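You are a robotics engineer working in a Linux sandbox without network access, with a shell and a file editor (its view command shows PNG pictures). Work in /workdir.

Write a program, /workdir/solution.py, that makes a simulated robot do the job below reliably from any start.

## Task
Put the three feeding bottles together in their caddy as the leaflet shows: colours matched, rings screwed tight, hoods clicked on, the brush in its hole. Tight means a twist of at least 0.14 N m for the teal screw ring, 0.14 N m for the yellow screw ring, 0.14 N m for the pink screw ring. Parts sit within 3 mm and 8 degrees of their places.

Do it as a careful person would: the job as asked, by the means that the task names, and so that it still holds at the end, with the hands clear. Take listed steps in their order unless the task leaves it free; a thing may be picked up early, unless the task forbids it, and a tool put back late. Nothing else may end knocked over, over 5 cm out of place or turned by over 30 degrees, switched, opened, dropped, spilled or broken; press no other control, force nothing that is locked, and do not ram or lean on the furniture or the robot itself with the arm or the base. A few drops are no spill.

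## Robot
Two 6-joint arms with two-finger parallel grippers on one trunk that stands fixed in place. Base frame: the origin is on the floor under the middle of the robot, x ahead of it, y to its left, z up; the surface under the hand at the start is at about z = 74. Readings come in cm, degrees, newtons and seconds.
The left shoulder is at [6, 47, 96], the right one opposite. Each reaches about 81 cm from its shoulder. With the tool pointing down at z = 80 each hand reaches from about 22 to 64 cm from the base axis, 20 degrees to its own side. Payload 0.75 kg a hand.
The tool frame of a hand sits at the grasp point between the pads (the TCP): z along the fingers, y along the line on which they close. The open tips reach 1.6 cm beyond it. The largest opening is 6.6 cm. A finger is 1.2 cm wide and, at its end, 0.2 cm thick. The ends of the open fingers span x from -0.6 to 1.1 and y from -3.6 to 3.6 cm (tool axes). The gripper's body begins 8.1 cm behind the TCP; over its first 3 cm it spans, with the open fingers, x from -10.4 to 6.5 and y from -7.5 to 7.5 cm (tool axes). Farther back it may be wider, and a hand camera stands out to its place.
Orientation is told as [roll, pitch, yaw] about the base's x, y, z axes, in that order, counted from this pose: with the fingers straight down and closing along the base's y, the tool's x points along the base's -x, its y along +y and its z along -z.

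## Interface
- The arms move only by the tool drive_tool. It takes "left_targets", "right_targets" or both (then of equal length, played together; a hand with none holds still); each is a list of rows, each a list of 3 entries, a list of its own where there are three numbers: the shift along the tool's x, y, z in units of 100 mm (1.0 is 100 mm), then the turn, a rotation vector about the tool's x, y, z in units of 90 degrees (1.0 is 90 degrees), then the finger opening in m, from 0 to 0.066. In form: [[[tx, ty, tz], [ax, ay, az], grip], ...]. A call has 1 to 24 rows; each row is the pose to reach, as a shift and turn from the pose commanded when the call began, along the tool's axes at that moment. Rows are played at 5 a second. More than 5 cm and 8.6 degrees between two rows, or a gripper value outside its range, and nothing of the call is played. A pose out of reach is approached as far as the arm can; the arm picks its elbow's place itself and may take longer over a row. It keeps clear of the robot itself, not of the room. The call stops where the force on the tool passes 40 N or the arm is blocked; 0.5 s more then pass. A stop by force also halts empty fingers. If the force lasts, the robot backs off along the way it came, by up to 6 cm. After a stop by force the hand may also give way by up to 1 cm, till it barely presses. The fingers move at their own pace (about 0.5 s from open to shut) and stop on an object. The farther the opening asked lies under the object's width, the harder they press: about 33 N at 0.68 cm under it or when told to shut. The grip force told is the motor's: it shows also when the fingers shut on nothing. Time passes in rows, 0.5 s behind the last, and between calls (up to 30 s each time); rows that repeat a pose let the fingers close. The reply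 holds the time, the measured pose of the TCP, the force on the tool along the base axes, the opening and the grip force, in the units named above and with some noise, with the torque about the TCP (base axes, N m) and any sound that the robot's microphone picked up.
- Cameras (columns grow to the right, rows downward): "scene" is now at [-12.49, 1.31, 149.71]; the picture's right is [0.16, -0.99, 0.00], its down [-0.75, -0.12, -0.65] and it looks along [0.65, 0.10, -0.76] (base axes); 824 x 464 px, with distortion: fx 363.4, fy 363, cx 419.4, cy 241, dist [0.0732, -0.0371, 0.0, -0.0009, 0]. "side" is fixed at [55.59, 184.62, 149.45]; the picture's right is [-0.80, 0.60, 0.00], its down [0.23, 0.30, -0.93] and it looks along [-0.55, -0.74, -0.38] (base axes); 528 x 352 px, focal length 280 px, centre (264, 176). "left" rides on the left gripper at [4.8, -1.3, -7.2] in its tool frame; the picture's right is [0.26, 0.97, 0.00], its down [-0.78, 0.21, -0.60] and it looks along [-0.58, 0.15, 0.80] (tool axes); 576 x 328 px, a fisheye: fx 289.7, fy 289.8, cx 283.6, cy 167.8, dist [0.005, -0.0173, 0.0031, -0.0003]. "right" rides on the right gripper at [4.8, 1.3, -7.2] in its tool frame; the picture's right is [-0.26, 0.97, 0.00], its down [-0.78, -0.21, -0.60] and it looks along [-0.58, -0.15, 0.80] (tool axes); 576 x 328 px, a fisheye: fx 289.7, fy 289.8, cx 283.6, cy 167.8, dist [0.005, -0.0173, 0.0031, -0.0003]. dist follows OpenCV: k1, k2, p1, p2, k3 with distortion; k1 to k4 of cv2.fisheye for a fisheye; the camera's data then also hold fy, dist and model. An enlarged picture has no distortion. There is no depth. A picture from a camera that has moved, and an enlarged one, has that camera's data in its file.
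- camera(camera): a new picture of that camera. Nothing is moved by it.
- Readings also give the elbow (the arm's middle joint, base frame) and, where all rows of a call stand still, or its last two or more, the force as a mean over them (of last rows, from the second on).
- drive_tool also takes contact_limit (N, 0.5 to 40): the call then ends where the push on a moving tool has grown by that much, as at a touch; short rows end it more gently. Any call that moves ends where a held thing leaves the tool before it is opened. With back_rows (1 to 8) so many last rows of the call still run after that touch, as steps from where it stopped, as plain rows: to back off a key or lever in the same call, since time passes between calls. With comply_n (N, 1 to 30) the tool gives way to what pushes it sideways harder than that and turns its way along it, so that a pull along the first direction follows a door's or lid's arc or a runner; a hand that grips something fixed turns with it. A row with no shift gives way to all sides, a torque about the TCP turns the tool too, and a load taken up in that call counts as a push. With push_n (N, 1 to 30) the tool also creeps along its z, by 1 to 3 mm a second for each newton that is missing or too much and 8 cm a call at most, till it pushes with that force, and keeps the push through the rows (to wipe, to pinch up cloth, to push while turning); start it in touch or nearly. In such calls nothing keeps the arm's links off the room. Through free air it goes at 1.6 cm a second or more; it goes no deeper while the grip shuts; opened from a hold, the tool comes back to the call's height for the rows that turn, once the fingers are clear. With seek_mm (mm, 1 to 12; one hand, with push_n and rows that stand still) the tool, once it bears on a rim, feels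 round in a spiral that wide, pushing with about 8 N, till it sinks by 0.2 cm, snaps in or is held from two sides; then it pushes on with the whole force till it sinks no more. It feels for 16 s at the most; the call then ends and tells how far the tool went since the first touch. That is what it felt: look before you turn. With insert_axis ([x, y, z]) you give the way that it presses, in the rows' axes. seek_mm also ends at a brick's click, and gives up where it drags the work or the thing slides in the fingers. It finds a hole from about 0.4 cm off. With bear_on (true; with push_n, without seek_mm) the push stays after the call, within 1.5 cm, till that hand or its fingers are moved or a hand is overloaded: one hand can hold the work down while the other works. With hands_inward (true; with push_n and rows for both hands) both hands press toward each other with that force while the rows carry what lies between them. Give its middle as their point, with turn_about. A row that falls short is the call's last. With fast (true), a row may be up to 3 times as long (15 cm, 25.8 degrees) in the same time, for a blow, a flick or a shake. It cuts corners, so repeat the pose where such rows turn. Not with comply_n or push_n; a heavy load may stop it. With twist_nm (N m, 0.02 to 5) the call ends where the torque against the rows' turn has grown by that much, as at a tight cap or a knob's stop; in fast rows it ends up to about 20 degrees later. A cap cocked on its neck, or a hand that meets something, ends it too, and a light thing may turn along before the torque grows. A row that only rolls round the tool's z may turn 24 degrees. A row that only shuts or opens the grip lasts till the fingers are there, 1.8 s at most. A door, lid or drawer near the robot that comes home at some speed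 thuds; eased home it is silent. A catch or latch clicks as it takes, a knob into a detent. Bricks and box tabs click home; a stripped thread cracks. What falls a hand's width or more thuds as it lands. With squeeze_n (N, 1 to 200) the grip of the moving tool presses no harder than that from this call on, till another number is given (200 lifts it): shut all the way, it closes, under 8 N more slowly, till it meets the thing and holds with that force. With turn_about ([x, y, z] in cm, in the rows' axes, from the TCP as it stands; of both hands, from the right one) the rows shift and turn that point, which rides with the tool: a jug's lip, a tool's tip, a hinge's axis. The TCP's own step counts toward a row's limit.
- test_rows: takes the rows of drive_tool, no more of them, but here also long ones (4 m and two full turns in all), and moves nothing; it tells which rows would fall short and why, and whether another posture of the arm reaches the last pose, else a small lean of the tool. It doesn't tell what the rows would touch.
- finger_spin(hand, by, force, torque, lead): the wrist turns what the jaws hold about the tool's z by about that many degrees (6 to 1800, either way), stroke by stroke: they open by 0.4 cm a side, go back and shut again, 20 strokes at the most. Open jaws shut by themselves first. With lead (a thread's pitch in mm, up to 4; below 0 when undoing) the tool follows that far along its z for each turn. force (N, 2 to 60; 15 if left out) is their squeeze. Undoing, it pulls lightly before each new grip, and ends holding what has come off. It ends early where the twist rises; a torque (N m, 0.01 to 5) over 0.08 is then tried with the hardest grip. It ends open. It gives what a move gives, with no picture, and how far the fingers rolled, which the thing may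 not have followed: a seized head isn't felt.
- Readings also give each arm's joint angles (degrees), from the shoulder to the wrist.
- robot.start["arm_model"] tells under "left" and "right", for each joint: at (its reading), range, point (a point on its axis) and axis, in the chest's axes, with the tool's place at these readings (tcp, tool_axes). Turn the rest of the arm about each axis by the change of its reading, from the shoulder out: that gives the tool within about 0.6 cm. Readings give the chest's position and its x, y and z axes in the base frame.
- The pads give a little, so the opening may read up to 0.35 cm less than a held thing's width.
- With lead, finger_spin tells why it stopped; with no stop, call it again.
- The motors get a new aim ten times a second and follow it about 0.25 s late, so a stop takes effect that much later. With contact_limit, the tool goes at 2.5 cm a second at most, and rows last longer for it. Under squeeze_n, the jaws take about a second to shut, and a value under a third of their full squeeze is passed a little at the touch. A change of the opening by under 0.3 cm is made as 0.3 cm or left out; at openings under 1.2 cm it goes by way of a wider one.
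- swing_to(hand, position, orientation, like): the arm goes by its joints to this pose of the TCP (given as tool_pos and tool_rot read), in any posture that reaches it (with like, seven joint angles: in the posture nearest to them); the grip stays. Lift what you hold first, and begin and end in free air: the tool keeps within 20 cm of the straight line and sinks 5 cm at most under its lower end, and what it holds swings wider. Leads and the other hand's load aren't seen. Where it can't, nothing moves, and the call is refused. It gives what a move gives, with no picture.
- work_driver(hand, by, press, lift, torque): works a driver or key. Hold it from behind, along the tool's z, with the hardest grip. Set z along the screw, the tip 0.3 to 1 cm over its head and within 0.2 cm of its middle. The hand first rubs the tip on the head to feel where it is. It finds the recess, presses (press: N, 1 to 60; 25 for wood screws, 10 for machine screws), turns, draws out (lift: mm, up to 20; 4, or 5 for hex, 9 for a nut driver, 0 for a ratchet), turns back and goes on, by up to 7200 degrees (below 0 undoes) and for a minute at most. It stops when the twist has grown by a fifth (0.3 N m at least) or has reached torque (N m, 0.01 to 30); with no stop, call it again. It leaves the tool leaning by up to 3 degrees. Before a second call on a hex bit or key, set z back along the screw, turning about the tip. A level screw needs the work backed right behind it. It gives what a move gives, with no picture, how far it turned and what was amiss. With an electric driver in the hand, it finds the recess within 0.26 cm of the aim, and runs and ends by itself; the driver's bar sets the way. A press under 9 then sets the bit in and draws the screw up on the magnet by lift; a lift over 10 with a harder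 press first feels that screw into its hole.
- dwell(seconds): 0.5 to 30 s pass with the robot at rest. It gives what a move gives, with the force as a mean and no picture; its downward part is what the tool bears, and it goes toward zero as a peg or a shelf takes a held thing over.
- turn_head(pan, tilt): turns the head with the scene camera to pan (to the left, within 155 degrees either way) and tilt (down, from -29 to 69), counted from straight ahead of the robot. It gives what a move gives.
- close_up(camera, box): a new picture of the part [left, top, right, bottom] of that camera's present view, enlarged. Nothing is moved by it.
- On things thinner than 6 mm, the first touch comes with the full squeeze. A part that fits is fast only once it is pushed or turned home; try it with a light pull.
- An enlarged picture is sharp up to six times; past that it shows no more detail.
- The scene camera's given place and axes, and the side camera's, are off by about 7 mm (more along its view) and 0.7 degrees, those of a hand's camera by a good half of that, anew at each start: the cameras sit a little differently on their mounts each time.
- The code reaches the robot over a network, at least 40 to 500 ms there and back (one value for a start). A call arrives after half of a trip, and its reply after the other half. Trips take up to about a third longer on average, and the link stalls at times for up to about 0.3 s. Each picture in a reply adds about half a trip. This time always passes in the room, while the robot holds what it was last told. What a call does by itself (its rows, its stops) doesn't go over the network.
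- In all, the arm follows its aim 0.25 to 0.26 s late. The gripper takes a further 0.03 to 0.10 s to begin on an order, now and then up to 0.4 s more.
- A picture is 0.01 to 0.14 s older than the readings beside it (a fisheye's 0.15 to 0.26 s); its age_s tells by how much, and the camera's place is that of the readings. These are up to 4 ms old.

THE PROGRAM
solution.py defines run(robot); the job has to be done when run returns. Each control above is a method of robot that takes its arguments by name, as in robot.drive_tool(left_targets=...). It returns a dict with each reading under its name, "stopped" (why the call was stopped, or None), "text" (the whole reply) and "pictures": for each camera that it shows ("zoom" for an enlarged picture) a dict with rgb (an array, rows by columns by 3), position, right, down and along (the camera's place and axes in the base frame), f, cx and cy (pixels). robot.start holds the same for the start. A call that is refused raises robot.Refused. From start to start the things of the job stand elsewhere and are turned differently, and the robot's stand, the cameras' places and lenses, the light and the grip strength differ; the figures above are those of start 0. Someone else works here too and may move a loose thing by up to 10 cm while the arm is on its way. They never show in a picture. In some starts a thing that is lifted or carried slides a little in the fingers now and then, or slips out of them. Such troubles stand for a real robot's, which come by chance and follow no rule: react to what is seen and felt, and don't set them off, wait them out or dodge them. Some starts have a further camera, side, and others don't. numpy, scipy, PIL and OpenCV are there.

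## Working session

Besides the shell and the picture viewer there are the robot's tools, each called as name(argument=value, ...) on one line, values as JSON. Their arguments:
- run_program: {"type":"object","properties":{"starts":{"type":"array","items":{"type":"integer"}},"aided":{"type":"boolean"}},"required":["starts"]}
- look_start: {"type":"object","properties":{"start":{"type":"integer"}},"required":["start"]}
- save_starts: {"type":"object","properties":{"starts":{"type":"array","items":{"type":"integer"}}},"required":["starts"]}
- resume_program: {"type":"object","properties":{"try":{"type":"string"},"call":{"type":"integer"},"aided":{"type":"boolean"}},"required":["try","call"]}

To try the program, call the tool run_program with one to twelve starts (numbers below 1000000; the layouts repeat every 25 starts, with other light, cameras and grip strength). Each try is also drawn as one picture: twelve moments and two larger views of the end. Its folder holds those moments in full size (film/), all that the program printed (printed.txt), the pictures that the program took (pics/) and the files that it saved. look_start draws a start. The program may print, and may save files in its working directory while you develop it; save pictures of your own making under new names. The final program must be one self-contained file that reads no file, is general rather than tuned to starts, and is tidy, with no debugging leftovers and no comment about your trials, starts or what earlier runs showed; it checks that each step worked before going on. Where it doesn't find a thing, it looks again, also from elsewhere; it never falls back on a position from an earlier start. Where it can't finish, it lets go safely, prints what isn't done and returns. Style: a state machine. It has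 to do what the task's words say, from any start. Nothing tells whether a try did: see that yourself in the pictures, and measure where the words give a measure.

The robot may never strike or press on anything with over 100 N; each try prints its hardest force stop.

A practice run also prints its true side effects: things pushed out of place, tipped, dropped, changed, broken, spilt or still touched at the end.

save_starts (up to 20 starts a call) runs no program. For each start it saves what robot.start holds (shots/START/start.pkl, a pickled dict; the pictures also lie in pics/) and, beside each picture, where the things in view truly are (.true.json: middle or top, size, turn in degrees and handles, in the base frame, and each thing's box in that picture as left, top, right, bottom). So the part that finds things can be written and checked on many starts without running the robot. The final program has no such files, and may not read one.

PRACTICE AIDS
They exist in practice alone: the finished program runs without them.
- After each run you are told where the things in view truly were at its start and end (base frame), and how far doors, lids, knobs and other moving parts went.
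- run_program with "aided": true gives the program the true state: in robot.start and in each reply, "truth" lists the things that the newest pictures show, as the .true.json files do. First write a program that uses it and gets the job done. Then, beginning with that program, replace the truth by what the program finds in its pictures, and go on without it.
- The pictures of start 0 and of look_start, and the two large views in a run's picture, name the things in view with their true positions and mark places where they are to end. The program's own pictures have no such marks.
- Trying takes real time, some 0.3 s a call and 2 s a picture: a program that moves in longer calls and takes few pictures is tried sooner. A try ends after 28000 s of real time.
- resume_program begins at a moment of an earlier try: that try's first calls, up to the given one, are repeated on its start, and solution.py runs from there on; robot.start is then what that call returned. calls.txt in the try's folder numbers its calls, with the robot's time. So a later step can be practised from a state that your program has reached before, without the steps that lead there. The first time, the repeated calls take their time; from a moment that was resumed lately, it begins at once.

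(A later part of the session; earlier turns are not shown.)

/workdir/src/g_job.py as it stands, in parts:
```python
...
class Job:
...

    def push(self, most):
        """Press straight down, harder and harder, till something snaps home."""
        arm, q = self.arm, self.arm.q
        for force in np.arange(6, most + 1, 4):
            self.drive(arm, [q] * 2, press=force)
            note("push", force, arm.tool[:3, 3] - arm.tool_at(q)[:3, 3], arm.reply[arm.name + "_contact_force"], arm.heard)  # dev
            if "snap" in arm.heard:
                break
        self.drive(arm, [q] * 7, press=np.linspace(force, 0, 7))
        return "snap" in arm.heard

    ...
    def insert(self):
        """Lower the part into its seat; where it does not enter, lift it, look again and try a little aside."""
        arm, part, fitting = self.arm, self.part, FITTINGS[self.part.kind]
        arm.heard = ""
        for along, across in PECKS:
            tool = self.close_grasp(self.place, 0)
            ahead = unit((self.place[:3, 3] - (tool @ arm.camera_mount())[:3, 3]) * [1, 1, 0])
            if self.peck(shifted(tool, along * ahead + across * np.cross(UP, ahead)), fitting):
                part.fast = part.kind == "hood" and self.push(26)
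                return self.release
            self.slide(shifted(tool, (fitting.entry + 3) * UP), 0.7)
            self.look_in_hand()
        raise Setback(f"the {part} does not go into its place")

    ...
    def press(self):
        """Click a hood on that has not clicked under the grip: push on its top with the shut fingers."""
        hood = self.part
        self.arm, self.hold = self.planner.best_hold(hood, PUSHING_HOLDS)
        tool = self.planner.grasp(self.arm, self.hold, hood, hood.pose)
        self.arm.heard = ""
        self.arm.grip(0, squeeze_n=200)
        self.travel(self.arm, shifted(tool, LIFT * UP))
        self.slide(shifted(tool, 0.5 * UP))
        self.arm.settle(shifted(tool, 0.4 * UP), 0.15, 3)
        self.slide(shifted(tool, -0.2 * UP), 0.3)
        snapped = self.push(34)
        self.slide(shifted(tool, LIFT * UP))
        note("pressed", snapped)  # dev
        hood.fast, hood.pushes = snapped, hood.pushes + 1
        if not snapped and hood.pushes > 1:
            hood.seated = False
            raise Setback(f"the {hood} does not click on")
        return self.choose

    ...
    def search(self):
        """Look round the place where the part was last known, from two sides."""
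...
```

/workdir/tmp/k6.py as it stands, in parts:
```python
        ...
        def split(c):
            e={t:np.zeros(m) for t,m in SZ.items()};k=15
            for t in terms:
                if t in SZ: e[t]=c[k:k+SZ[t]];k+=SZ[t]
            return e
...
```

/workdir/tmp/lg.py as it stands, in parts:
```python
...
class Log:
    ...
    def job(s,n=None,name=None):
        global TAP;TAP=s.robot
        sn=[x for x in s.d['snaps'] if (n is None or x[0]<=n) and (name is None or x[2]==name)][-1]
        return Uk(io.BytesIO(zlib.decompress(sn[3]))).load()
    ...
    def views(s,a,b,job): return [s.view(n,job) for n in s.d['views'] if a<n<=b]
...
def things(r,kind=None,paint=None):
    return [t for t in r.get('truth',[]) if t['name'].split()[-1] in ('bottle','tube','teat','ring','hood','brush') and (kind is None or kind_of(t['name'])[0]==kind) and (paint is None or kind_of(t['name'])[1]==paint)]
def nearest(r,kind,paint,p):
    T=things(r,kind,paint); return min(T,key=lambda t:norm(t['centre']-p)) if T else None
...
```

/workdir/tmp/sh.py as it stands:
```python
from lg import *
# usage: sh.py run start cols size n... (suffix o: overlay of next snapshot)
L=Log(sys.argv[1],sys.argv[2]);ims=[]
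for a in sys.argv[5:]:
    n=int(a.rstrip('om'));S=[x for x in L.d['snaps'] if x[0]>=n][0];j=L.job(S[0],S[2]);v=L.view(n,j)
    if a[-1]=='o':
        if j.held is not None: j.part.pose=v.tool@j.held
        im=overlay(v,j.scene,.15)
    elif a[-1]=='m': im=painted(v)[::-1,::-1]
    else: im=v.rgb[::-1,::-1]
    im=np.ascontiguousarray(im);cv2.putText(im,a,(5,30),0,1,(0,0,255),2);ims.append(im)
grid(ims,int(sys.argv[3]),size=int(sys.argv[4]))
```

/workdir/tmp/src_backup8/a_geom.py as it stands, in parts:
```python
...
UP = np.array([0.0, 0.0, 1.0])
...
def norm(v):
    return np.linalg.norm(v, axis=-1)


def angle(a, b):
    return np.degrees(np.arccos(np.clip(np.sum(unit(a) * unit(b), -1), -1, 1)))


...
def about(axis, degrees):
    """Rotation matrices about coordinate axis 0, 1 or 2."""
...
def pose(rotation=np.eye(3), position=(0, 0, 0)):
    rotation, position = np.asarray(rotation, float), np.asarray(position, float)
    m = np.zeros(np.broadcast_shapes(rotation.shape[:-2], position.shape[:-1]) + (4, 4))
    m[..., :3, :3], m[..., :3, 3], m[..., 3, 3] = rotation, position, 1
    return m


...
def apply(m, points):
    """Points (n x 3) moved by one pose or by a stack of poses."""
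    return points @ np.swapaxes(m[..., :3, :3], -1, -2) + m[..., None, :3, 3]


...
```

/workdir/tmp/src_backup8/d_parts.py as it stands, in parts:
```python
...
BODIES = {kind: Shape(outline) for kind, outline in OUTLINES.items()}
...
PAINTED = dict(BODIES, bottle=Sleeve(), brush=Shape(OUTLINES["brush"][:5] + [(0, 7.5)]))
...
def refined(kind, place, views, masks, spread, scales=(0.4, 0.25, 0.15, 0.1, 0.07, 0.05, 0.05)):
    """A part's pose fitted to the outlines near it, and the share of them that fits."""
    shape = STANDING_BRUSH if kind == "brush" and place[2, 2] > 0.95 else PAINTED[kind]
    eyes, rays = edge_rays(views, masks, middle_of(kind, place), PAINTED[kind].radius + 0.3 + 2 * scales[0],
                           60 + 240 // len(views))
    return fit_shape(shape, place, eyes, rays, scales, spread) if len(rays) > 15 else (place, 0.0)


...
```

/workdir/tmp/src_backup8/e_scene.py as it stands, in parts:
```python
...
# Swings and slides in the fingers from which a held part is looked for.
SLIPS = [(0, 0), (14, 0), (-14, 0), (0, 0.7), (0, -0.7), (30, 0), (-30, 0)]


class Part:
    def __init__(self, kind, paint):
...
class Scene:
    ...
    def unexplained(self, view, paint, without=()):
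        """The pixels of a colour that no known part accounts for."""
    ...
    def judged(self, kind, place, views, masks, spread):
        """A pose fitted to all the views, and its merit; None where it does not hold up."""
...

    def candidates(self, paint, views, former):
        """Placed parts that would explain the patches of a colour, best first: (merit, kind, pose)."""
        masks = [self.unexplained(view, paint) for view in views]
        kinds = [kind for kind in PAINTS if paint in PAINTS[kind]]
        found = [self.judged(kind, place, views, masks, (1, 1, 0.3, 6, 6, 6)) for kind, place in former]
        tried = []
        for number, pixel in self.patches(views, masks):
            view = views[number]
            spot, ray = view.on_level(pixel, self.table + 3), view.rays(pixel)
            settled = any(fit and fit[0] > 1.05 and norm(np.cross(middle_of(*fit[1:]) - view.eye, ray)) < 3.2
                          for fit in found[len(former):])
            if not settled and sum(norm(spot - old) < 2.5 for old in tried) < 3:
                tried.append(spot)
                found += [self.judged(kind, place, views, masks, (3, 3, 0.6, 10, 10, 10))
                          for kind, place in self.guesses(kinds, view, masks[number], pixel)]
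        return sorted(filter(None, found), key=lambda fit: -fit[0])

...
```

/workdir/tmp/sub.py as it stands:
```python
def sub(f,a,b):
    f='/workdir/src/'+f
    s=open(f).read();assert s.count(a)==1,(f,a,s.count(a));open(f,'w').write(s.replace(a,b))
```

View /workdir/tmp/a.png

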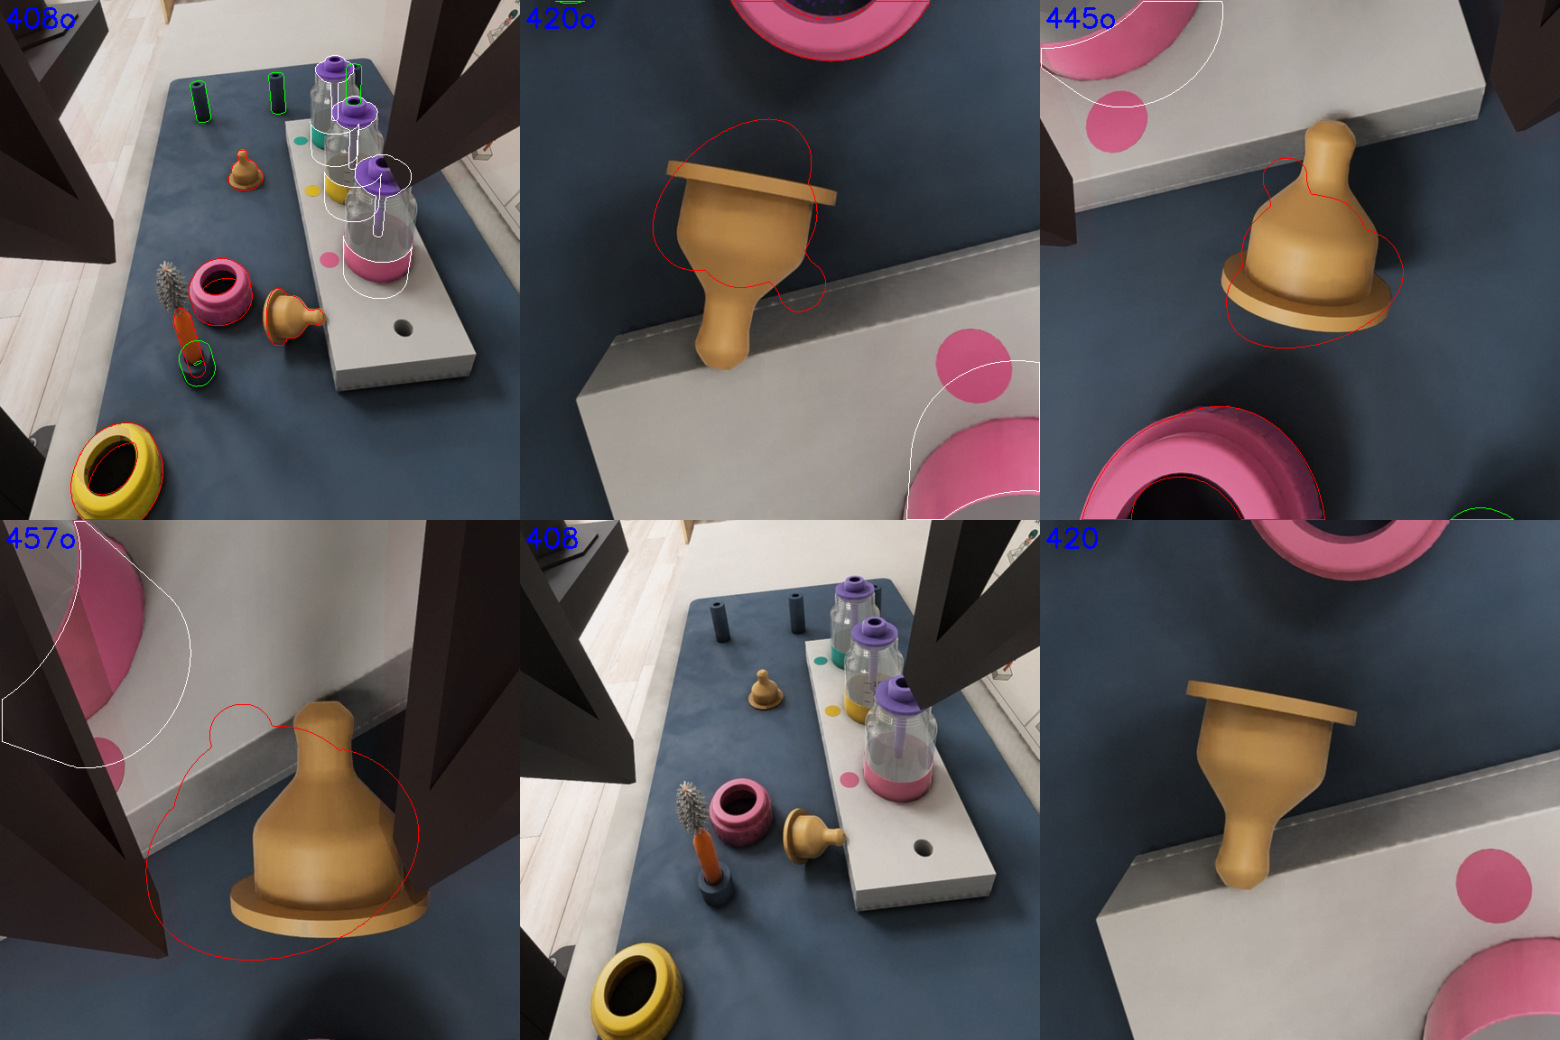

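```bash
cd /workdir/tmp; export OMP_NUM_THREADS=1 OPENBLAS_NUM_THREADS=1; d=$(ls -d ../runs/033_start154*); awk -F'[][ ]+' '$2>=1290 && $2<=1400' $d/notes.txt | cut -c1-200; cat > t60.py <<'E'
from lg import *
L=Log(33,154)
last=None
for c in L.d['log']:
    if 398<=c[0]<=760:
        t=nearest(c[3],'teat','tan',np.array([46,-5,77]))
        if t and norm(np.array(t['centre'])-[46,-5,77])<8:
            s=(tuple(np.round(t['centre'],0)),round(t['tilt']/10))
            if s!=last: print(c[0],{k:v for k,v in t.items() if k!='box'})
            last=s
E
python3 t60.py
```

```text
[1290 2616s] follow teal hood [ 38.83 -34.27  73.95] [-0.    0.09  1.  ] moved [-0.07  0.09  0.1 ] share 0.63 cover 0.96 sight 0.98
[1290 2616s] STATE take teal hood
[1293 2619s] follow teal hood [ 38.82 -34.25  73.96] [-0.   0.1  1. ] moved [-0.01  0.02  0.01] share 0.62 cover 0.94 sight 0.98
[1299 2626s] gripped 5.04 of 5.1 [0.21 0.11 0.12]
[1302 2628s] in hand [0.86 0.01 2.31] [-0.47  0.04 -0.88] moved [ 0.06  0.01 -0.12] 4.5 share 0.78 gap 5.04
[1302 2628s] STATE carry teal hood
[1306 2637s] in hand [0.89 0.   2.28] [-0.47  0.04 -0.88] moved [ 0.03 -0.   -0.02] 0.5 share 0.77 gap 5.04
[1306 2637s] STATE set_down teal hood
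[1311 2645s] other way up 0.57 against 0.90
[1311 2645s] follow teal hood [39.23  2.11 75.02] [-0.03  0.    1.  ] moved [-0.1   0.03  0.02] share 0.90 cover 1.00 sight 1.00
[1311 2645s] STATE choose teal hood
[1311 2645s] move teal hood left 25 0 5.1 hole 0 [53.1  15.76 87.45]
[1311 2645s] STATE inspect teal hood
[1317 2661s] other way up 0.40 against 0.90
[1317 2661s] follow teal hood [39.35  2.07 74.92] [-0.01  0.    1.  ] moved [ 0.15 -0.05 -0.1 ] share 0.90 cover 0.97 sight 1.00
[1320 2667s] follow teal hood [39.34  2.08 74.92] [-0. -0.  1.] moved [ 0.01  0.   -0.  ] share 0.84 cover 0.98 sight 1.00
[1320 2667s] STATE take teal hood
[1323 2670s] follow teal hood [39.32  2.08 74.94] [-0.01 -0.01  1.  ] moved [-0.03 -0.01  0.02] share 0.80 cover 0.97 sight 1.00
[1329 2677s] gripped 5.02 of 5.1 [-0.07  0.2  -0.27]
[1332 2680s] in hand [ 0.63 -0.04  1.94] [-0.41  0.02 -0.91] moved [-0.04 -0.04 -0.11] 1.4 share 0.72 gap 5.02
[1332 2680s] STATE carry teal hood
[1335 2685s] caddy? 83 [ 0.07 -0.    0.1 ]
[1338 2689s] in hand [ 0.62 -0.05  1.95] [-0.41  0.03 -0.91] moved [-0.01 -0.01  0.01] 0.4 share 0.66 gap 5.02
[1338 2689s] STATE insert teal hood
[1339 2695s] line up [-0.24 -0.13 -0.09] 0.08943195810081761 0.2603397712682244
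[1340 2697s] line up [-0.08  0.05  0.1 ] -0.0969671385049935 0.4987850831762673
[1341 2699s] line up [0.12 0.06 0.07] -0.07372265987108051 0.3446596531421251
[1342 2700s] peck -0.3 miss 0 lag 0.59 [ 0.37 -0.05  0.59] [0.6, -0.5, 10.0]
[1345 2703s] in hand [ 0.63 -0.04  1.95] [-0.43  0.03 -0.9 ] moved [0.01 0.   0.  ] 1.1 share 0.64 gap 5.02
[1346 2708s] line up [-0.32 -0.18 -0.02] 0.021017367899773376 0.1785818942239292
[1347 2710s] line up [-0.09  0.04 -0.03] 0.0250213192324793 0.4221901122806318
[1348 2712s] line up [0.19 0.02 0.14] -0.1381773495312899 0.3049742548869145
[1349 2714s] peck -0.3 miss 0 lag 0.40 [ 0.06 -0.3   0.4 ] [-0.2, -0.4, 8.0]
[1352 2717s] in hand [ 0.64 -0.04  1.94] [-0.44  0.02 -0.9 ] moved [ 0.01  0.01 -0.01] 0.7 share 0.64 gap 5.02
[1353 2722s] line up [-0.33 -0.16 -0.15] 0.14761329371249587 0.2972485033429343
[1354 2724s] line up [-0.05 -0.02  0.07] -0.0712263708515195 0.4786234748127561
[1355 2726s] peck -0.3 miss 0 lag 0.30 [ 0.2  -0.17  0.3 ] [-0.6, 0.8, 8.2]
[1356 2727s] push 6 [-0.02  0.06 -0.1 ] [-5.5, 3.0, 8.7] 
[1357 2728s] push 10 [-0.19  0.19 -0.18] [3.3, -1.9, 3.8] 
[1358 2729s] push 14 [-0.31  0.31 -0.31] [2.8, -3.3, 8.0] 
[1359 2730s] push 18 [-0.39  0.38 -0.34] [-1.5, 0.4, 10.9] 
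[1360 2731s] push 22 [-0.4   0.36 -0.35] [-1.4, 0.6, 13.0] 
[1361 2732s] push 26 [-0.42  0.37 -0.38] [-0.7, 0.6, 17.0] 
[1362 2734s] STATE release teal hood
[1366 2739s] in place? teal hood [ 0.   -0.09 -0.25] across 0.16 tilt 1.1 share 0.21 cover 0.77 sight 1.00
[1369 2745s] in place? teal hood [-0.08 -0.07 -0.07] across 0.13 tilt 1.5 share 0.12 cover 0.73 sight 2.00
[1369 2745s] SETBACK the teal hood does not sit in its place
[1369 2745s] STATE recover teal hood
[1372 2751s] STATE search teal hood
[1379 2765s] search teal hood True [59.91 -0.97 77.77] lost []
[1379 2765s] STATE choose teal hood
[1379 2765s] STATE review teal hood
[1386 2781s] caddy [array([-0.17,  0.13,  0.13]), array([-0.04, -0.04,  0.03])]
[1386 2781s] in place? teal ring [ 0.04  0.01 -0.02] across 0.03 tilt 1.2 share 0.41 cover 0.89 sight 1.97
[1386 2781s] in place? yellow ring [ 0.05 -0.18 -0.05] across 0.18 tilt 2.5 share 0.48 cover 0.91 sight 1.51
[1386 2781s] in place? pink ring [ 0.16 -0.05 -0.02] across 0.14 tilt 1.0 share 0.58 cover 0.95 sight 1.50
[1386 2781s] STATE choose teal hood
[1386 2781s] move yellow hood right 45 0 5.1 hole 1 [53.2   7.3  87.45]
[1386 2781s] STATE inspect yellow hood
[1390 2796s] other way up 0.55 against 0.83
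[1390 2796s] follow yellow hood [ 48.68 -30.93  74.95] [-0.04  0.02  1.  ] moved [-0.08  0.    0.06] share 0.83 cover 0.95 sight 1.00
[1393 2801s] follow yellow hood [ 48.62 -30.94  74.91] [-0.01  0.02  1.  ] moved [-0.01 -0.   -0.04] share 0.65 cover 0.81 sight 1.00
[1393 2801s] STATE take yellow hood
[1396 2804s] follow yellow hood [ 48.61 -30.92  74.92] [-0.01  0.02  1.  ] moved [0.   0.01 0.02] share 0.59 cover 0.83 sight 1.00
401 {'name': 'bottle teat', 'centre': [46.5, -6.2, 77.6], 'size': [4.0, 4.0, 4.0], 'yaw': 61.0, 'tilt': 67, 'foot_top_z': [74.7, 80.5]}
454 {'name': 'bottle teat', 'centre': [46.5, -6.1, 77.6], 'size': [4.0, 4.0, 4.0], 'yaw': 58.0, 'tilt': 65, 'foot_top_z': [74.6, 80.6]}
455 {'name': 'bottle teat', 'centre': [46.5, -6.0, 77.5], 'size': [4.0, 4.0, 4.0], 'yaw': 56.0, 'tilt': 70, 'foot_top_z': [74.6, 80.4]}
530 {'name': 'bottle teat', 'centre': [46.6, -5.9, 77.5], 'size': [4.0, 4.0, 4.0], 'yaw': 52.0, 'tilt': 69, 'foot_top_z': [74.5, 80.5]}
533 {'name': 'bottle teat', 'centre': [46.6, -5.9, 77.4], 'size': [4.0, 4.0, 4.0], 'yaw': 46.0, 'tilt': 72, 'foot_top_z': [74.5, 80.4]}
534 {'name': 'bottle teat', 'centre': [46.9, -6.6, 76.2], 'size': [4.0, 4.0, 4.0], 'yaw': 32.0, 'tilt': 112, 'foot_top_z': [72.9, 79.5]}
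592 {'name': 'bottle teat', 'centre': [47.1, -6.5, 76.4], 'size': [4.0, 4.0, 4.0], 'yaw': 32.0, 'tilt': 114, 'foot_top_z': [73.0, 79.7]}
593 {'name': 'bottle teat', 'centre': [45.8, -4.5, 76.2], 'size': [4.0, 4.0, 4.0], 'yaw': 12.0, 'tilt': 113, 'foot_top_z': [73.0, 79.3]}
594 {'name': 'bottle teat', 'centre': [45.9, -4.6, 76.2], 'size': [4.0, 4.0, 4.0], 'yaw': 20.0, 'tilt': 111, 'foot_top_z': [73.2, 79.2]}
628 {'name': 'bottle teat', 'centre': [45.4, -4.8, 76.2], 'size': [4.0, 4.0, 4.0], 'yaw': -33.0, 'tilt': 112, 'foot_top_z': [72.8, 79.5]}
664 {'name': 'bottle teat', 'centre': [45.7, -5.3, 76.2], 'size': [4.0, 4.0, 4.0], 'yaw': -15.0, 'tilt': 112, 'foot_top_z': [73.0, 79.3]}
737 {'name': 'bottle teat', 'centre': [45.8, -5.4, 78.8], 'size': [4.0, 4.0, 4.0], 'yaw': -5.0, 'tilt': 111, 'foot_top_z': [75.8, 81.8]}
740 {'name': 'bottle teat', 'centre': [45.9, -5.5, 79.1], 'size': [4.0, 4.0, 4.0], 'yaw': -6.0, 'tilt': 111, 'foot_top_z': [76.1, 82.1]}
```

```bash
cd /workdir/tmp; export OMP_NUM_THREADS=1 OPENBLAS_NUM_THREADS=1; cat > t60.py <<'E'
from lg import *
L=Log(33,154)
last=None
print([n for n in L.d['views'] if n>1330])
for c in L.d['log']:
    if 1335<=c[0]:
        t=nearest(c[3],'hood','teal',np.array([53,15,89]))
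        if t:
            s=(tuple(np.round(t['centre'],1)),round(t['tilt']))
            if s!=last: print(c[0],c[1],{k:v for k,v in t.items() if k!='box'}, nearest(c[3],'ring','teal',np.array([53,15,89]))['centre'])
            last=s
E
python3 t60.py; python3 sh.py 33 154 3 520 1366o 1369o 1379o 1366 1369 1386o
```

```text
[1332, 1335, 1338, 1345, 1352, 1366, 1369, 1376, 1379, 1382, 1386, 1390, 1393, 1396, 1405, 1409, 1412, 1424, 1428, 1431, 1434, 1441, 1444, 1447, 1460, 1463, 1466, 1469, 1473, 1476, 1481, 1484, 1488, 1491, 1494, 1497, 1500, 1503, 1506, 1510]
1335 close_up {'name': 'teal teat hood', 'centre': [48.7, 17.4, 94.7], 'size': [5.1, 5.1, 4.2], 'yaw': 149.0, 'tilt': 16, 'foot_top_z': [92.0, 97.4]} [53.4, 15.4, 86.7]
1336 drive_tool {'name': 'teal teat hood', 'centre': [53.8, 15.7, 94.4], 'size': [5.1, 5.1, 4.2], 'yaw': 149.0, 'tilt': 1, 'foot_top_z': [92.3, 96.6]} [53.4, 15.4, 86.7]
1339 drive_tool {'name': 'teal teat hood', 'centre': [53.7, 15.6, 90.8], 'size': [5.1, 5.1, 4.2], 'yaw': 149.0, 'tilt': 1, 'foot_top_z': [88.7, 93.0]} [53.4, 15.4, 86.7]
1340 drive_tool {'name': 'teal teat hood', 'centre': [53.6, 15.4, 90.6], 'size': [5.1, 5.1, 4.2], 'yaw': 149.0, 'tilt': 1, 'foot_top_z': [88.5, 92.8]} [53.4, 15.4, 86.7]
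1341 drive_tool {'name': 'teal teat hood', 'centre': [53.4, 15.4, 90.6], 'size': [5.1, 5.1, 4.2], 'yaw': 149.0, 'tilt': 1, 'foot_top_z': [88.5, 92.8]} [53.4, 15.4, 86.7]
1342 drive_tool {'name': 'teal teat hood', 'centre': [53.8, 15.4, 90.2], 'size': [5.1, 5.1, 4.2], 'yaw': 149.0, 'tilt': 1, 'foot_top_z': [88.0, 92.3]} [53.6, 15.2, 86.7]
1343 drive_tool {'name': 'teal teat hood', 'centre': [53.6, 15.6, 93.3], 'size': [5.1, 5.1, 4.2], 'yaw': 149.0, 'tilt': 2, 'foot_top_z': [91.1, 95.5]} [53.5, 15.4, 86.7]
1344 dwell {'name': 'teal teat hood', 'centre': [53.7, 15.6, 93.4], 'size': [5.1, 5.1, 4.2], 'yaw': 149.0, 'tilt': 2, 'foot_top_z': [91.2, 95.6]} [53.5, 15.4, 86.7]
1346 drive_tool {'name': 'teal teat hood', 'centre': [53.9, 15.7, 90.8], 'size': [5.1, 5.1, 4.2], 'yaw': 149.0, 'tilt': 1, 'foot_top_z': [88.6, 92.9]} [53.5, 15.4, 86.7]
1347 drive_tool {'name': 'teal teat hood', 'centre': [53.7, 15.5, 90.7], 'size': [5.1, 5.1, 4.2], 'yaw': 149.0, 'tilt': 1, 'foot_top_z': [88.6, 92.9]} [53.5, 15.4, 86.7]
1348 drive_tool {'name': 'teal teat hood', 'centre': [53.4, 15.5, 90.6], 'size': [5.1, 5.1, 4.2], 'yaw': 149.0, 'tilt': 1, 'foot_top_z': [88.4, 92.7]} [53.5, 15.4, 86.7]
1349 drive_tool {'name': 'teal teat hood', 'centre': [53.6, 15.2, 89.9], 'size': [5.1, 5.1, 4.2], 'yaw': 149.0, 'tilt': 1, 'foot_top_z': [87.8, 92.1]} [53.6, 15.3, 86.7]
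1350 drive_tool {'name': 'teal teat hood', 'centre': [53.8, 15.7, 93.3], 'size': [5.1, 5.1, 4.2], 'yaw': 149.0, 'tilt': 1, 'foot_top_z': [91.1, 95.4]} [53.5, 15.4, 86.7]
1353 drive_tool {'name': 'teal teat hood', 'centre': [53.8, 15.5, 90.9], 'size': [5.1, 5.1, 4.2], 'yaw': 149.0, 'tilt': 1, 'foot_top_z': [88.7, 93.0]} [53.5, 15.4, 86.7]
1354 drive_tool {'name': 'teal teat hood', 'centre': [53.6, 15.3, 90.7], 'size': [5.1, 5.1, 4.2], 'yaw': 149.0, 'tilt': 1, 'foot_top_z': [88.5, 92.8]} [53.5, 15.4, 86.7]
1355 drive_tool {'name': 'teal teat hood', 'centre': [53.8, 15.1, 89.9], 'size': [5.1, 5.1, 4.2], 'yaw': 150.0, 'tilt': 4, 'foot_top_z': [87.6, 92.1]} [53.5, 15.3, 86.7]
1356 drive_tool {'name': 'teal teat hood', 'centre': [53.8, 15.1, 89.7], 'size': [5.1, 5.1, 4.2], 'yaw': 151.0, 'tilt': 7, 'foot_top_z': [87.4, 92.1]} [53.5, 15.3, 86.7]
1357 drive_tool {'name': 'teal teat hood', 'centre': [53.6, 15.3, 89.7], 'size': [5.1, 5.1, 4.2], 'yaw': 150.0, 'tilt': 6, 'foot_top_z': [87.3, 92.0]} [53.5, 15.4, 86.7]
1358 drive_tool {'name': 'teal teat hood', 'centre': [53.4, 15.5, 89.6], 'size': [5.1, 5.1, 4.2], 'yaw': 150.0, 'tilt': 3, 'foot_top_z': [87.3, 91.8]} [53.4, 15.5, 86.7]
1359 drive_tool {'name': 'teal teat hood', 'centre': [53.3, 15.5, 89.5], 'size': [5.1, 5.1, 4.2], 'yaw': 149.0, 'tilt': 1, 'foot_top_z': [87.4, 91.7]} [53.3, 15.5, 86.7]
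1361 drive_tool {'name': 'teal teat hood', 'centre': [53.2, 15.5, 89.5], 'size': [5.1, 5.1, 4.2], 'yaw': 149.0, 'tilt': 1, 'foot_top_z': [87.4, 91.6]} [53.3, 15.5, 86.7]
1362 drive_tool {'name': 'teal teat hood', 'centre': [54.1, 15.3, 90.3], 'size': [5.1, 5.1, 4.2], 'yaw': 149.0, 'tilt': 2, 'foot_top_z': [88.1, 92.5]} [53.9, 15.3, 86.8]
1363 drive_tool {'name': 'teal teat hood', 'centre': [54.9, 15.2, 89.5], 'size': [5.1, 5.1, 4.2], 'yaw': 147.0, 'tilt': 26, 'foot_top_z': [86.2, 92.8]} [53.3, 15.5, 86.7]
```

View /workdir/tmp/a.png

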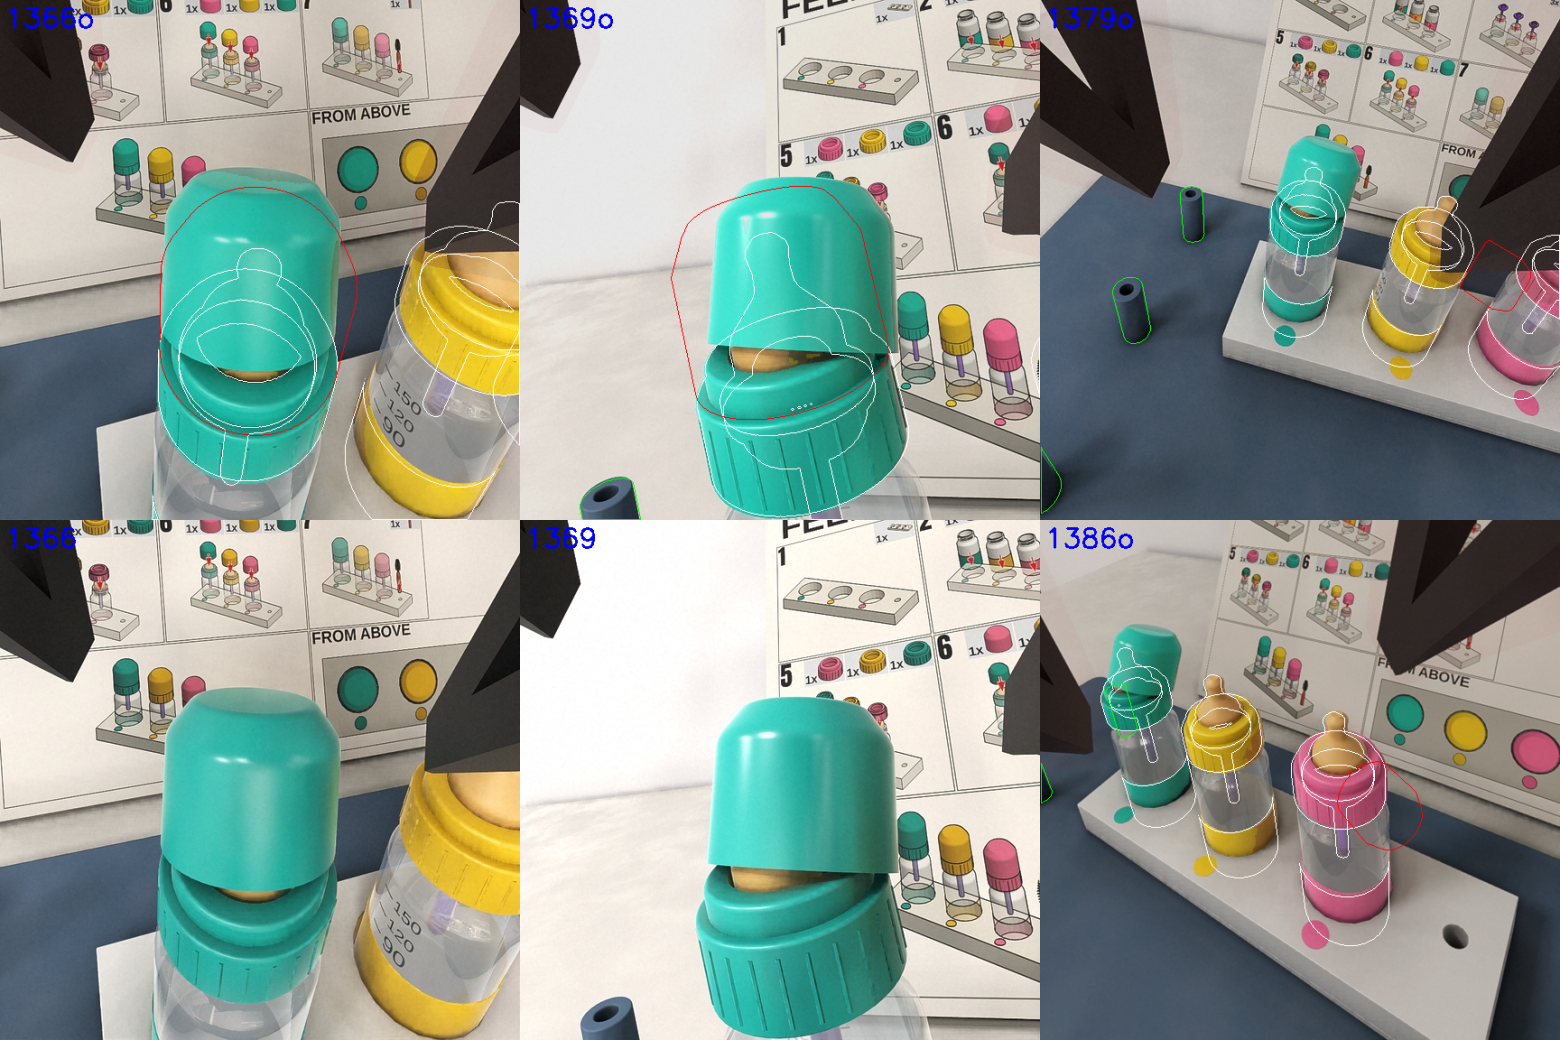

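```bash
cd /workdir/tmp; export OMP_NUM_THREADS=1 OPENBLAS_NUM_THREADS=1; cp -r ../src src_backup9; cat > t61.py <<'E'
import glob,re,collections
C=collections.Counter();F=collections.defaultdict(list)
for d in sorted(glob.glob('/workdir/runs/0[23]*')):
    try: N=open(d+'/notes.txt').read().split('\n')
    except: continue
    state=None
    for i,l in enumerate(N):
        if 'STATE' in l: state=l.split()[3]
        m=re.search(r'\] push (\d+) \[(.*?)\] \[(.*?)\] ?(.*)',l)
        if m and '] push' not in N[i+1]:
            C[state,int(m[1]),'snap' in m[4]]+=1;F[state,'snap' in m[4]].append(float(m[3].split(',')[2]))
            if 'snap' not in m[4]: print(d[-12:],l[:110],'|',' / '.join(x.split('] ',1)[1][:60] for x in N[i+1:i+9] if x and ('in place' in x or 'SETB' in x or 'pressed' in x)))
for k in sorted(C): print(k,C[k])
import numpy as np
for k in F: print(k,np.percentile(F[k],[0,10,50,90,100]))
E
python3 t61.py; cat ../src/b_arm.py
```

```text
/021_start41 [1097 2186s] push 26 [-0.47 -0.42 -0.07] [0.1, 1.0, 19.4]  | in place? pink hood [0.04 0.06 0.05] across 0.09 tilt 1.4 sh / in place? teal hood [0.09 0.13 0.06] across 0.17 tilt 3.0 sh / in place? yellow hood [0.07 0.08 0.  ] across 0.11 tilt 1.3  / in place? pink hood [ 0.01 -0.    0.05] across 0.05 tilt 0.9
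/026_start89 [1049 1831s] push 26 [-0.35  0.36 -0.38] [3.2, -0.5, 16.4]  | in place? yellow hood [ 0.13 -0.09 -0.1 ] across 0.05 tilt 0
033_start154 [1361 2732s] push 26 [-0.42  0.37 -0.38] [-0.7, 0.6, 17.0]  | in place? teal hood [ 0.   -0.09 -0.25] across 0.16 tilt 1.1 / in place? teal hood [-0.08 -0.07 -0.07] across 0.13 tilt 1.5 / SETBACK the teal hood does not sit in its place
('insert', 14, True) 2
('insert', 18, True) 65
('insert', 22, True) 94
('insert', 26, False) 3
('insert', 26, True) 16
('insert', True) [15.4  18.86 22.5  25.34 30.9 ]
('insert', False) [16.4  16.52 17.   18.92 19.4 ]


# ---------------------------------------------------------------- the arms

JOINTS = [0, 1, 3, 4, 5, 6]
FULL_OPENING = 6.6
# Calibration of an arm: joint offsets, shift and tilt of its foot, shift and turn of its camera.
CALIBRATION_SPREAD = np.array([1, 1, 1, 2.5, 2.5, 3] + [0.2] * 3 + [0.35] * 2 + [0.35] * 3 + [0.35] * 3)
JOINT_STIFFNESS = np.array([1.4, 4.6, 3.9, 0.95, 0.95, 0.17])  # N m a degree


class Setback(Exception):
    """A step did not work; the state machine decides how to go on."""


class Arm:
    """One arm: its kinematics, its calibration and its moves, all in true poses."""

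    def __init__(self, robot, name):
        self.robot, self.name = robot, name
        model = robot.start["arm_model"][name]
        point = np.array(model["point"])
        at = np.array(model["at"])[JOINTS]
        chest = np.round(robot.start["chest position"], 1)
        self.side = np.sign(point[1, 1])
        self.mirror = np.array([-self.side, 1, 1, -self.side, 1, -self.side])
        self.limits = np.array(model["range"])[JOINTS]
        self.shoulder = point[1] + chest
        self.upper = norm(point[3] - point[1])
        self.fore = norm(point[5] - point[3])
        self.hand = norm(model["tcp"] - point[5])
        out, _, up = (point[3] - point[1]) @ about(2, at[0] * self.mirror[0])
        self.bend = math.degrees(math.atan2(out, up)) - at[1]
        tool = self.forward(at)
        self.mount = inverse(tool) @ picture_pose(robot.start["pictures"][name])
        self.calibration = np.zeros(len(CALIBRATION_SPREAD))
        self.white = np.ones(3)
        self.opening = FULL_OPENING
        self.lead = np.zeros(6)
        self.aim = None
        self.heard = ""
        self.note(robot.start)

    # -- kinematics of the readings

    def links(self, q):
        """Elbow, wrist and tool axes for joint angles."""
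        a = np.asarray(q, float) * self.mirror
        waist = about(2, a[..., 0])
        elbow = self.shoulder + self.upper * (waist @ about(1, a[..., 1] + self.bend))[..., 2]
        forearm = waist @ about(1, a[..., 1] + a[..., 2])
        axes = forearm @ about(2, a[..., 3]) @ about(1, a[..., 4]) @ about(2, a[..., 5])
        return elbow, elbow + self.fore * forearm[..., 2], axes

    def forward(self, q):
        _, wrist, axes = self.links(q)
        return pose(axes, wrist + self.hand * axes[..., 2])

    def backward(self, tool):
        """Joint angles with the elbow up, and the reach that the wrist has to spare."""
        w = tool[..., :3, 3] - self.hand * tool[..., :3, 2] - self.shoulder
        far = norm(w)
        inner = np.arccos(np.clip((self.upper ** 2 + far ** 2 - self.fore ** 2)
                                  / (2 * self.upper * far), -1, 1))
        outer = np.arccos(np.clip((far ** 2 - self.upper ** 2 - self.fore ** 2)
                                  / (2 * self.upper * self.fore), -1, 1))
        waist = np.degrees(np.arctan2(w[..., 1], w[..., 0]))
        lean = np.degrees(np.arctan2(norm(w[..., :2]), w[..., 2]) - inner) - self.bend
        elbow = np.degrees(outer) + self.bend
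        m = np.swapaxes(about(2, waist) @ about(1, lean + elbow), -1, -2) @ tool[..., :3, :3]
        wrist = np.degrees([np.arctan2(m[..., 1, 2], m[..., 0, 2]),
                            np.arccos(np.clip(m[..., 2, 2], -1, 1)),
                            np.arctan2(m[..., 2, 1], -m[..., 2, 0])])
        return np.stack([waist, lean, elbow, *wrist], -1) * self.mirror, self.upper + self.fore - far

    # -- kinematics of the true poses

    def tool_at(self, q, calibration=None):
        c = self.calibration if calibration is None else calibration
        return self.foot(c) @ self.forward(q + c[:6])

    def foot(self, c):
        tilt = about(0, c[9]) @ about(1, c[10])
        return pose(tilt, self.shoulder + c[6:9] - tilt @ self.shoulder)

    def camera_mount(self, calibration=None):
        c = self.calibration if calibration is None else calibration
        return nudged(self.mount, c[11:])

    def joints_for(self, tool):
        q, spare = self.backward(inverse(self.foot(self.calibration)) @ tool)
        return q - self.calibration[:6], spare

    def ease(self, tool):
        """Reach to spare at a pose; below zero where a joint is near its stop or the wrist is straight."""
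        q, spare = self.joints_for(tool)
        room = (np.minimum(q - self.limits[:, 0], self.limits[:, 1] - q) - [5, 1, 24, 50, 5, 6]).min(-1)
        return np.minimum(spare - 0.6, np.minimum(room, q[..., 4] - 12) / 3)

    @property
    def tool(self):
        return self.tool_at(self.q)

    # -- readings

    def note(self, reply):
        """Take in a reply; the finer position reading sharpens the rounded joint angles."""
        q = np.array(reply[self.name + "_joint angles"], float)[JOINTS]
        places = self.forward(q + np.r_[np.zeros((1, 6)), 0.01 * np.eye(6)])[:, :3, 3]
        slope = (places[1:] - places[0]).T / 0.01
        miss = reply[self.name + "_tool_pos"] - places[0]
        self.q = q + slope.T @ np.linalg.solve(slope @ slope.T + 0.02 * np.eye(3), miss)
        self.gap = reply[self.name + "_finger_gap"]
        self.reply = reply
        self.heard += str(reply.get("heard", ""))

    # -- moves

    def slack(self, q):
        """How far each joint sags behind its aim, and half the width of its friction band."""
        elbow, wrist, axes = self.links(q)
        load = (0.075 * norm((elbow - self.shoulder)[:2]) + 0.125 * norm((wrist - self.shoulder)[:2])
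                + 0.7 * norm(axes[:2, 2]))
        return (np.array([0, 0.16 * load - 0.05, 0.55, 0, 0.05, 0]),
                np.array([0.15, 0.105 * load, 0.38, 0.15, 0.15, 0.18]))

    def wind_up(self, q, press):
        """How far the aims must lie beyond the joints for the tool to press straight down with a force."""
        heights = self.forward(q + np.r_[np.zeros((1, 6)), 0.01 * np.eye(6)])[:, 2, 3] / 100
        return -press * (heights[1:] - heights[0]) / math.radians(0.01) / JOINT_STIFFNESS

    def spaced(self, aims):
        """The aims, with more put in where a step is too long for one row."""
        tools, spaced = self.forward(np.vstack([self.aim, aims])), []
        for last, aim, a, b in zip([self.aim, *aims], aims, tools, tools[1:]):
            length, spin = gap_between(a, b)
            spaced += list(np.linspace(last, aim, int(max(length / 4.8, spin / 8.4)) + 2)[1:])
        return spaced

    def send(self, aims, **options):
        """Drive through joint aims; gives the reason if the robot stopped on the way."""
        aims = self.spaced(aims)
        for first in range(0, len(aims), 24):
            chunk = np.asarray(aims[first:first + 24])
            steps = inverse(self.forward(self.aim)) @ self.forward(chunk)
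            rows = [[(s[:3, 3] / 10).tolist(), (turn_of(s[:3, :3]) / 90).tolist(), self.opening / 100]
                    for s in steps]
            reply = self.robot.drive_tool(**{self.name + "_targets": rows}, **options)
            self.note(reply)
            self.aim = chunk[-1]
            stopped = reply["stopped"] or ("out of reach" in reply["text"] and "out of reach")
            if stopped:
                self.aim, self.lead = self.q, np.zeros(6)
                with contextlib.suppress(self.robot.Refused):
                    self.swing(self.tool)
                return stopped
        return None

    def follow(self, path, press=0.0, **options):
        """Drive along joint angles, leading each joint by its sag and friction, and pressing down by so many N."""
        aims, last = [], self.q
        for q, force in zip(path, np.broadcast_to(press, len(path))):
            sag, band = self.slack(q)
            moving = abs(q - last) > 0.03
            self.lead = np.where(moving, np.sign(q - last), self.lead)
            last = np.where(moving, q, last)
            aims.append(q - sag + self.lead * band + self.wind_up(q, force))
        return self.send(aims, **options)

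    def joint_path(self, start, goal, pace=1.0):
        """Joint angles from start to goal, spaced as rows, with a gentle start and end."""
        tools = self.forward(np.linspace(start, goal, 9))
        length, spin = np.max([gap_between(a, b) for a, b in zip(tools, tools[1:])], 0) * 8
        count = int(max(length / 3.0, spin / 5.5) / pace) + 1
        shares = np.r_[0.4, np.arange(1, count + 1) - 0.1, count + 0.45, count + 0.7] / (count + 0.7)
        return start + shares[:, None] * (goal - start)

    def line(self, goal, pace=1.0, start=None):
        """Joint angles along a straight line of the tool, pace cm a row."""
        start = self.tool if start is None else start
        length, spin = gap_between(start, goal)
        count = int(max(length / pace, spin / min(4 * pace, 5))) + 1
        return self.joints_for(between(start, goal, np.arange(1, count + 1) / count))[0]

    def settle(self, goal, within, tries):
        """Correct a few times, till the tool stands at the goal."""
        for _ in range(tries):
            tool = self.tool
            miss = goal[:3, 3] - tool[:3, 3]
            skew = gap_between(tool, goal)[1]
            if norm(miss[:2]) < within and abs(miss[2]) < max(within, 0.15) and skew < 1.0:
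                break
            want = self.joints_for(goal if skew > 0.7 else pose(tool[:3, :3], goal[:3, 3]))[0]
            sag, band = self.slack(want)
            way, lead = np.sign(want - self.q), self.aim + sag - self.q
            moving = abs(want - self.q) > np.array([0.025, 0.05, 0.05, 0.1, 0.1, 0.1])
            self.lead = np.where(moving, way, self.lead)
            aim = want - sag + way * np.clip(way * lead, 0.9 * band, 2.0 * band + 0.3)
            self.send([np.where(moving, aim, self.aim)])

    def swing(self, goal):
        """Go to a pose by the robot's own joint move, which also tells the aim afresh."""
        q = self.joints_for(goal)[0]
        aim = q - self.slack(q)[0]
        tool = self.forward(aim)
        angles = Rotation.from_matrix(tool[:3, :3] @ TOOL_DOWN).as_euler("xyz", degrees=True)
        self.note(self.robot.swing_to(hand=self.name, position=tool[:3, 3].tolist(),
                                      orientation=angles.tolist(), like=np.insert(aim, 2, 0).tolist()))
        self.aim, self.lead = aim, np.zeros(6)

    def grip(self, opening, **options):
        """Set the fingers and wait for them."""
        self.opening = opening
        self.send([self.aim] * 4, **options)
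        return self.gap
```

```bash
cd /workdir/tmp; export OMP_NUM_THREADS=1 OPENBLAS_NUM_THREADS=1; cat > e1.py <<'E'
from sub import sub
g='/workdir/src/g_job.py';e='/workdir/src/e_scene.py'
sub(g,'def push(self, most):','def push(self):')
sub(g,'np.arange(6, most + 1, 4)','range(6, 35, 4)')
sub(g,'self.push(26)','self.push()')
sub(g,'self.push(34)','self.push()')
sub(e,'''(30, 0), (-30, 0)]
''','''(30, 0), (-30, 0)]
# Attitudes from which a part that leans on something is looked for.
LEANS = [about(2, azimuth) @ about(1, tilt) for tilt in (25, 65, 115, 155) for azimuth in range(0, 360, 60)]
''')
sub(e,'''    def candidates(self, paint, views, former):''','''    def leaning(self, kind, paint, place, views):
        """Like judged, for a part near this pose that may lean on something in any attitude."""
        trial = Part(kind, paint)
        trial.pose = place
        masks = [self.unexplained(view, paint, [trial]) for view in views]
        fits = [refined(kind, pose(axes, trial.middle - axes @ PAINTED[kind].centre), views, masks,
                        (2, 2, 2, 25, 25, 25), (0.9, 0.6, 0.4, 0.25, 0.15, 0.1)) for axes in LEANS]
        trial.pose = max(fits, key=lambda fit: fit[1])[0]
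        masks = [self.unexplained(view, paint, [trial]) for view in views]
        return self.judged(kind, trial.pose, views, masks, (1, 1, 1, 10, 10, 10))

    def candidates(self, paint, views, former):''')
E
cat sub.py; python3 e1.py; cat ld.py | head -30; cat > t62.py <<'E'
from lg import *
import time,sys
def rep(fit,T):
    if not fit: return None
    m,k,p=fit;c=apply(p,BODIES[k].centre[None])[0]
    t=min(T,key=lambda t:norm(t['centre']-c)) if T else None
    return f"{m:.2f} {k} {c.round(1)} tilt {angle(p[:3,2],UP):.0f} true {t and (t['centre'],t['tilt'])}"
L=Log(33,154)
for a,b in [(402,408),(423,430),(1372,1379),(1460,1466)]:
    j=L.job(a,'search');sc=j.scene;part=j.part;V=L.views(a,b,j);last=part.pose;part.pose=None
    T=[t for v in V for t in things(L.calls[v.number][3],part.kind,part.paint)]
    t0=time.time();C=sc.candidates(part.paint,V,[(part.kind,last)]);print(a,part,f'{time.time()-t0:.1f}s')
    for c in C[:4]: print('  ',rep(c,T))
    t0=time.time();print('  lean former',rep(sc.leaning(part.kind,part.paint,last,V),T),f'{time.time()-t0:.1f}s')
    for c in C[:2]: print('  lean',rep(sc.leaning(c[1],part.paint,c[2],V),T))
E
python3 t62.py
```

```text
def sub(f,a,b):
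    f='/workdir/src/'+f
    s=open(f).read();assert s.count(a)==1,(f,a,s.count(a));open(f,'w').write(s.replace(a,b))
import sys,pickle;sys.path.insert(0,'/workdir')
import glob
src=''.join(open(f).read() for f in sorted(glob.glob('/workdir/src/[a-w]_*.py')))
exec(compile(src,'lib','exec'))
np.set_printoptions(linewidth=200,suppress=True,precision=2)
class Rb: pass
def load(run,st):
    d=pickle.load(open(f'/workdir/runs/{run}_start{st}/log.pkl','rb'))
    r=Rb();r.start=pickle.load(open(f'/workdir/shots/{st%25}/start.pkl','rb'))
    arms={h:Arm(r,h) for h in HANDS}
    for h,c in zip(HANDS,d['cal']): arms[h].calibration=c if len(c)>15 else np.insert(c,9,[0,0])
    V=[]
    for e in d['views']:
        v=View.__new__(View);v.arm=arms[e['hand']];v.rgb=e['rgb'];v.lens=e['lens'];v.q=e['q'];v.gap=e['gap'];v.tag=e['tag'];v.e=e;v.outlines={};v.tints={};v.update();V.append(v)
    return d,arms,V
def grid(ims,n,name='/workdir/tmp/a.png',size=None):
    if size: ims=[cv2.resize(i,(size,size),interpolation=cv2.INTER_AREA) for i in ims]
    ims=list(ims)
    while len(ims)%n: ims.append(np.zeros_like(ims[0]))
    cv2.imwrite(name,np.vstack([np.hstack(ims[i:i+n]) for i in range(0,len(ims),n)])[:,:,::-1])
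def poly(im,uv,col,closed=False): cv2.polylines(im,[np.round(uv*16).astype(np.int32)],closed,col,1,cv2.LINE_AA,4)
def rectify(v,T,e1,e2,r1,r2,s=30,off=np.zeros(3),gamma=.55,step=2):
    a=np.arange(r1[0],r1[1],1/s);b=np.arange(r2[1],r2[0],-1/s)
    P=off+a[None,:,None]*np.array(e1)+b[:,None,None]*np.array(e2)
    uv=v.pixels(apply(T,P.reshape(-1,3))).reshape(len(b),len(a),2).astype(np.float32)
    im=cv2.remap(v.rgb,uv[...,0],uv[...,1],cv2.INTER_CUBIC)
    im=(255*(im/255.)**gamma).astype(np.uint8);o=im.copy()
    for x in np.arange(np.ceil(r1[0]/step)*step,r1[1],step):
        u=int(round((x-r1[0])*s));cv2.line(o,(u,0),(u,len(b)),(255,0,0),1);cv2.putText(im,f'{x:g}',(u+2,12),0,.4,(0,0,255))
    for y in np.arange(np.ceil(r2[0]/step)*step,r2[1],step):
402 tan teat 0.6s
   0.87 teat [46.3 -5.3 76.6] tilt 114 true ([46.5, -6.2, 77.6], 67)
   0.74 teat [45.2 -6.1 76.5] tilt 109 true ([46.5, -6.2, 77.6], 67)Traceback (most recent call last):
  File "/workdir/tmp/e1.py", line 3, in <module>
    sub(g,'def push(self, most):','def push(self):')
    ~~~^^^^^^^^^^^^^^^^^^^^^^^^^^^^^^^^^^^^^^^^^^^^^
  File "/workdir/tmp/sub.py", line 3, in sub
    s=open(f).read();assert s.count(a)==1,(f,a,s.count(a));open(f,'w').write(s.replace(a,b))
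      ~~~~^^^
FileNotFoundError: [Errno 2] No such file or directory: '/workdir/src//workdir/src/g_job.py'
Traceback (most recent call last):
  File "/workdir/tmp/t62.py", line 14, in <module>
    t0=time.time();print('  lean former',rep(sc.leaning(part.kind,part.paint,last,V),T),f'{time.time()-t0:.1f}s')
                                             ^^^^^^^^^^
AttributeError: 'Scene' object has no attribute 'leaning'
```

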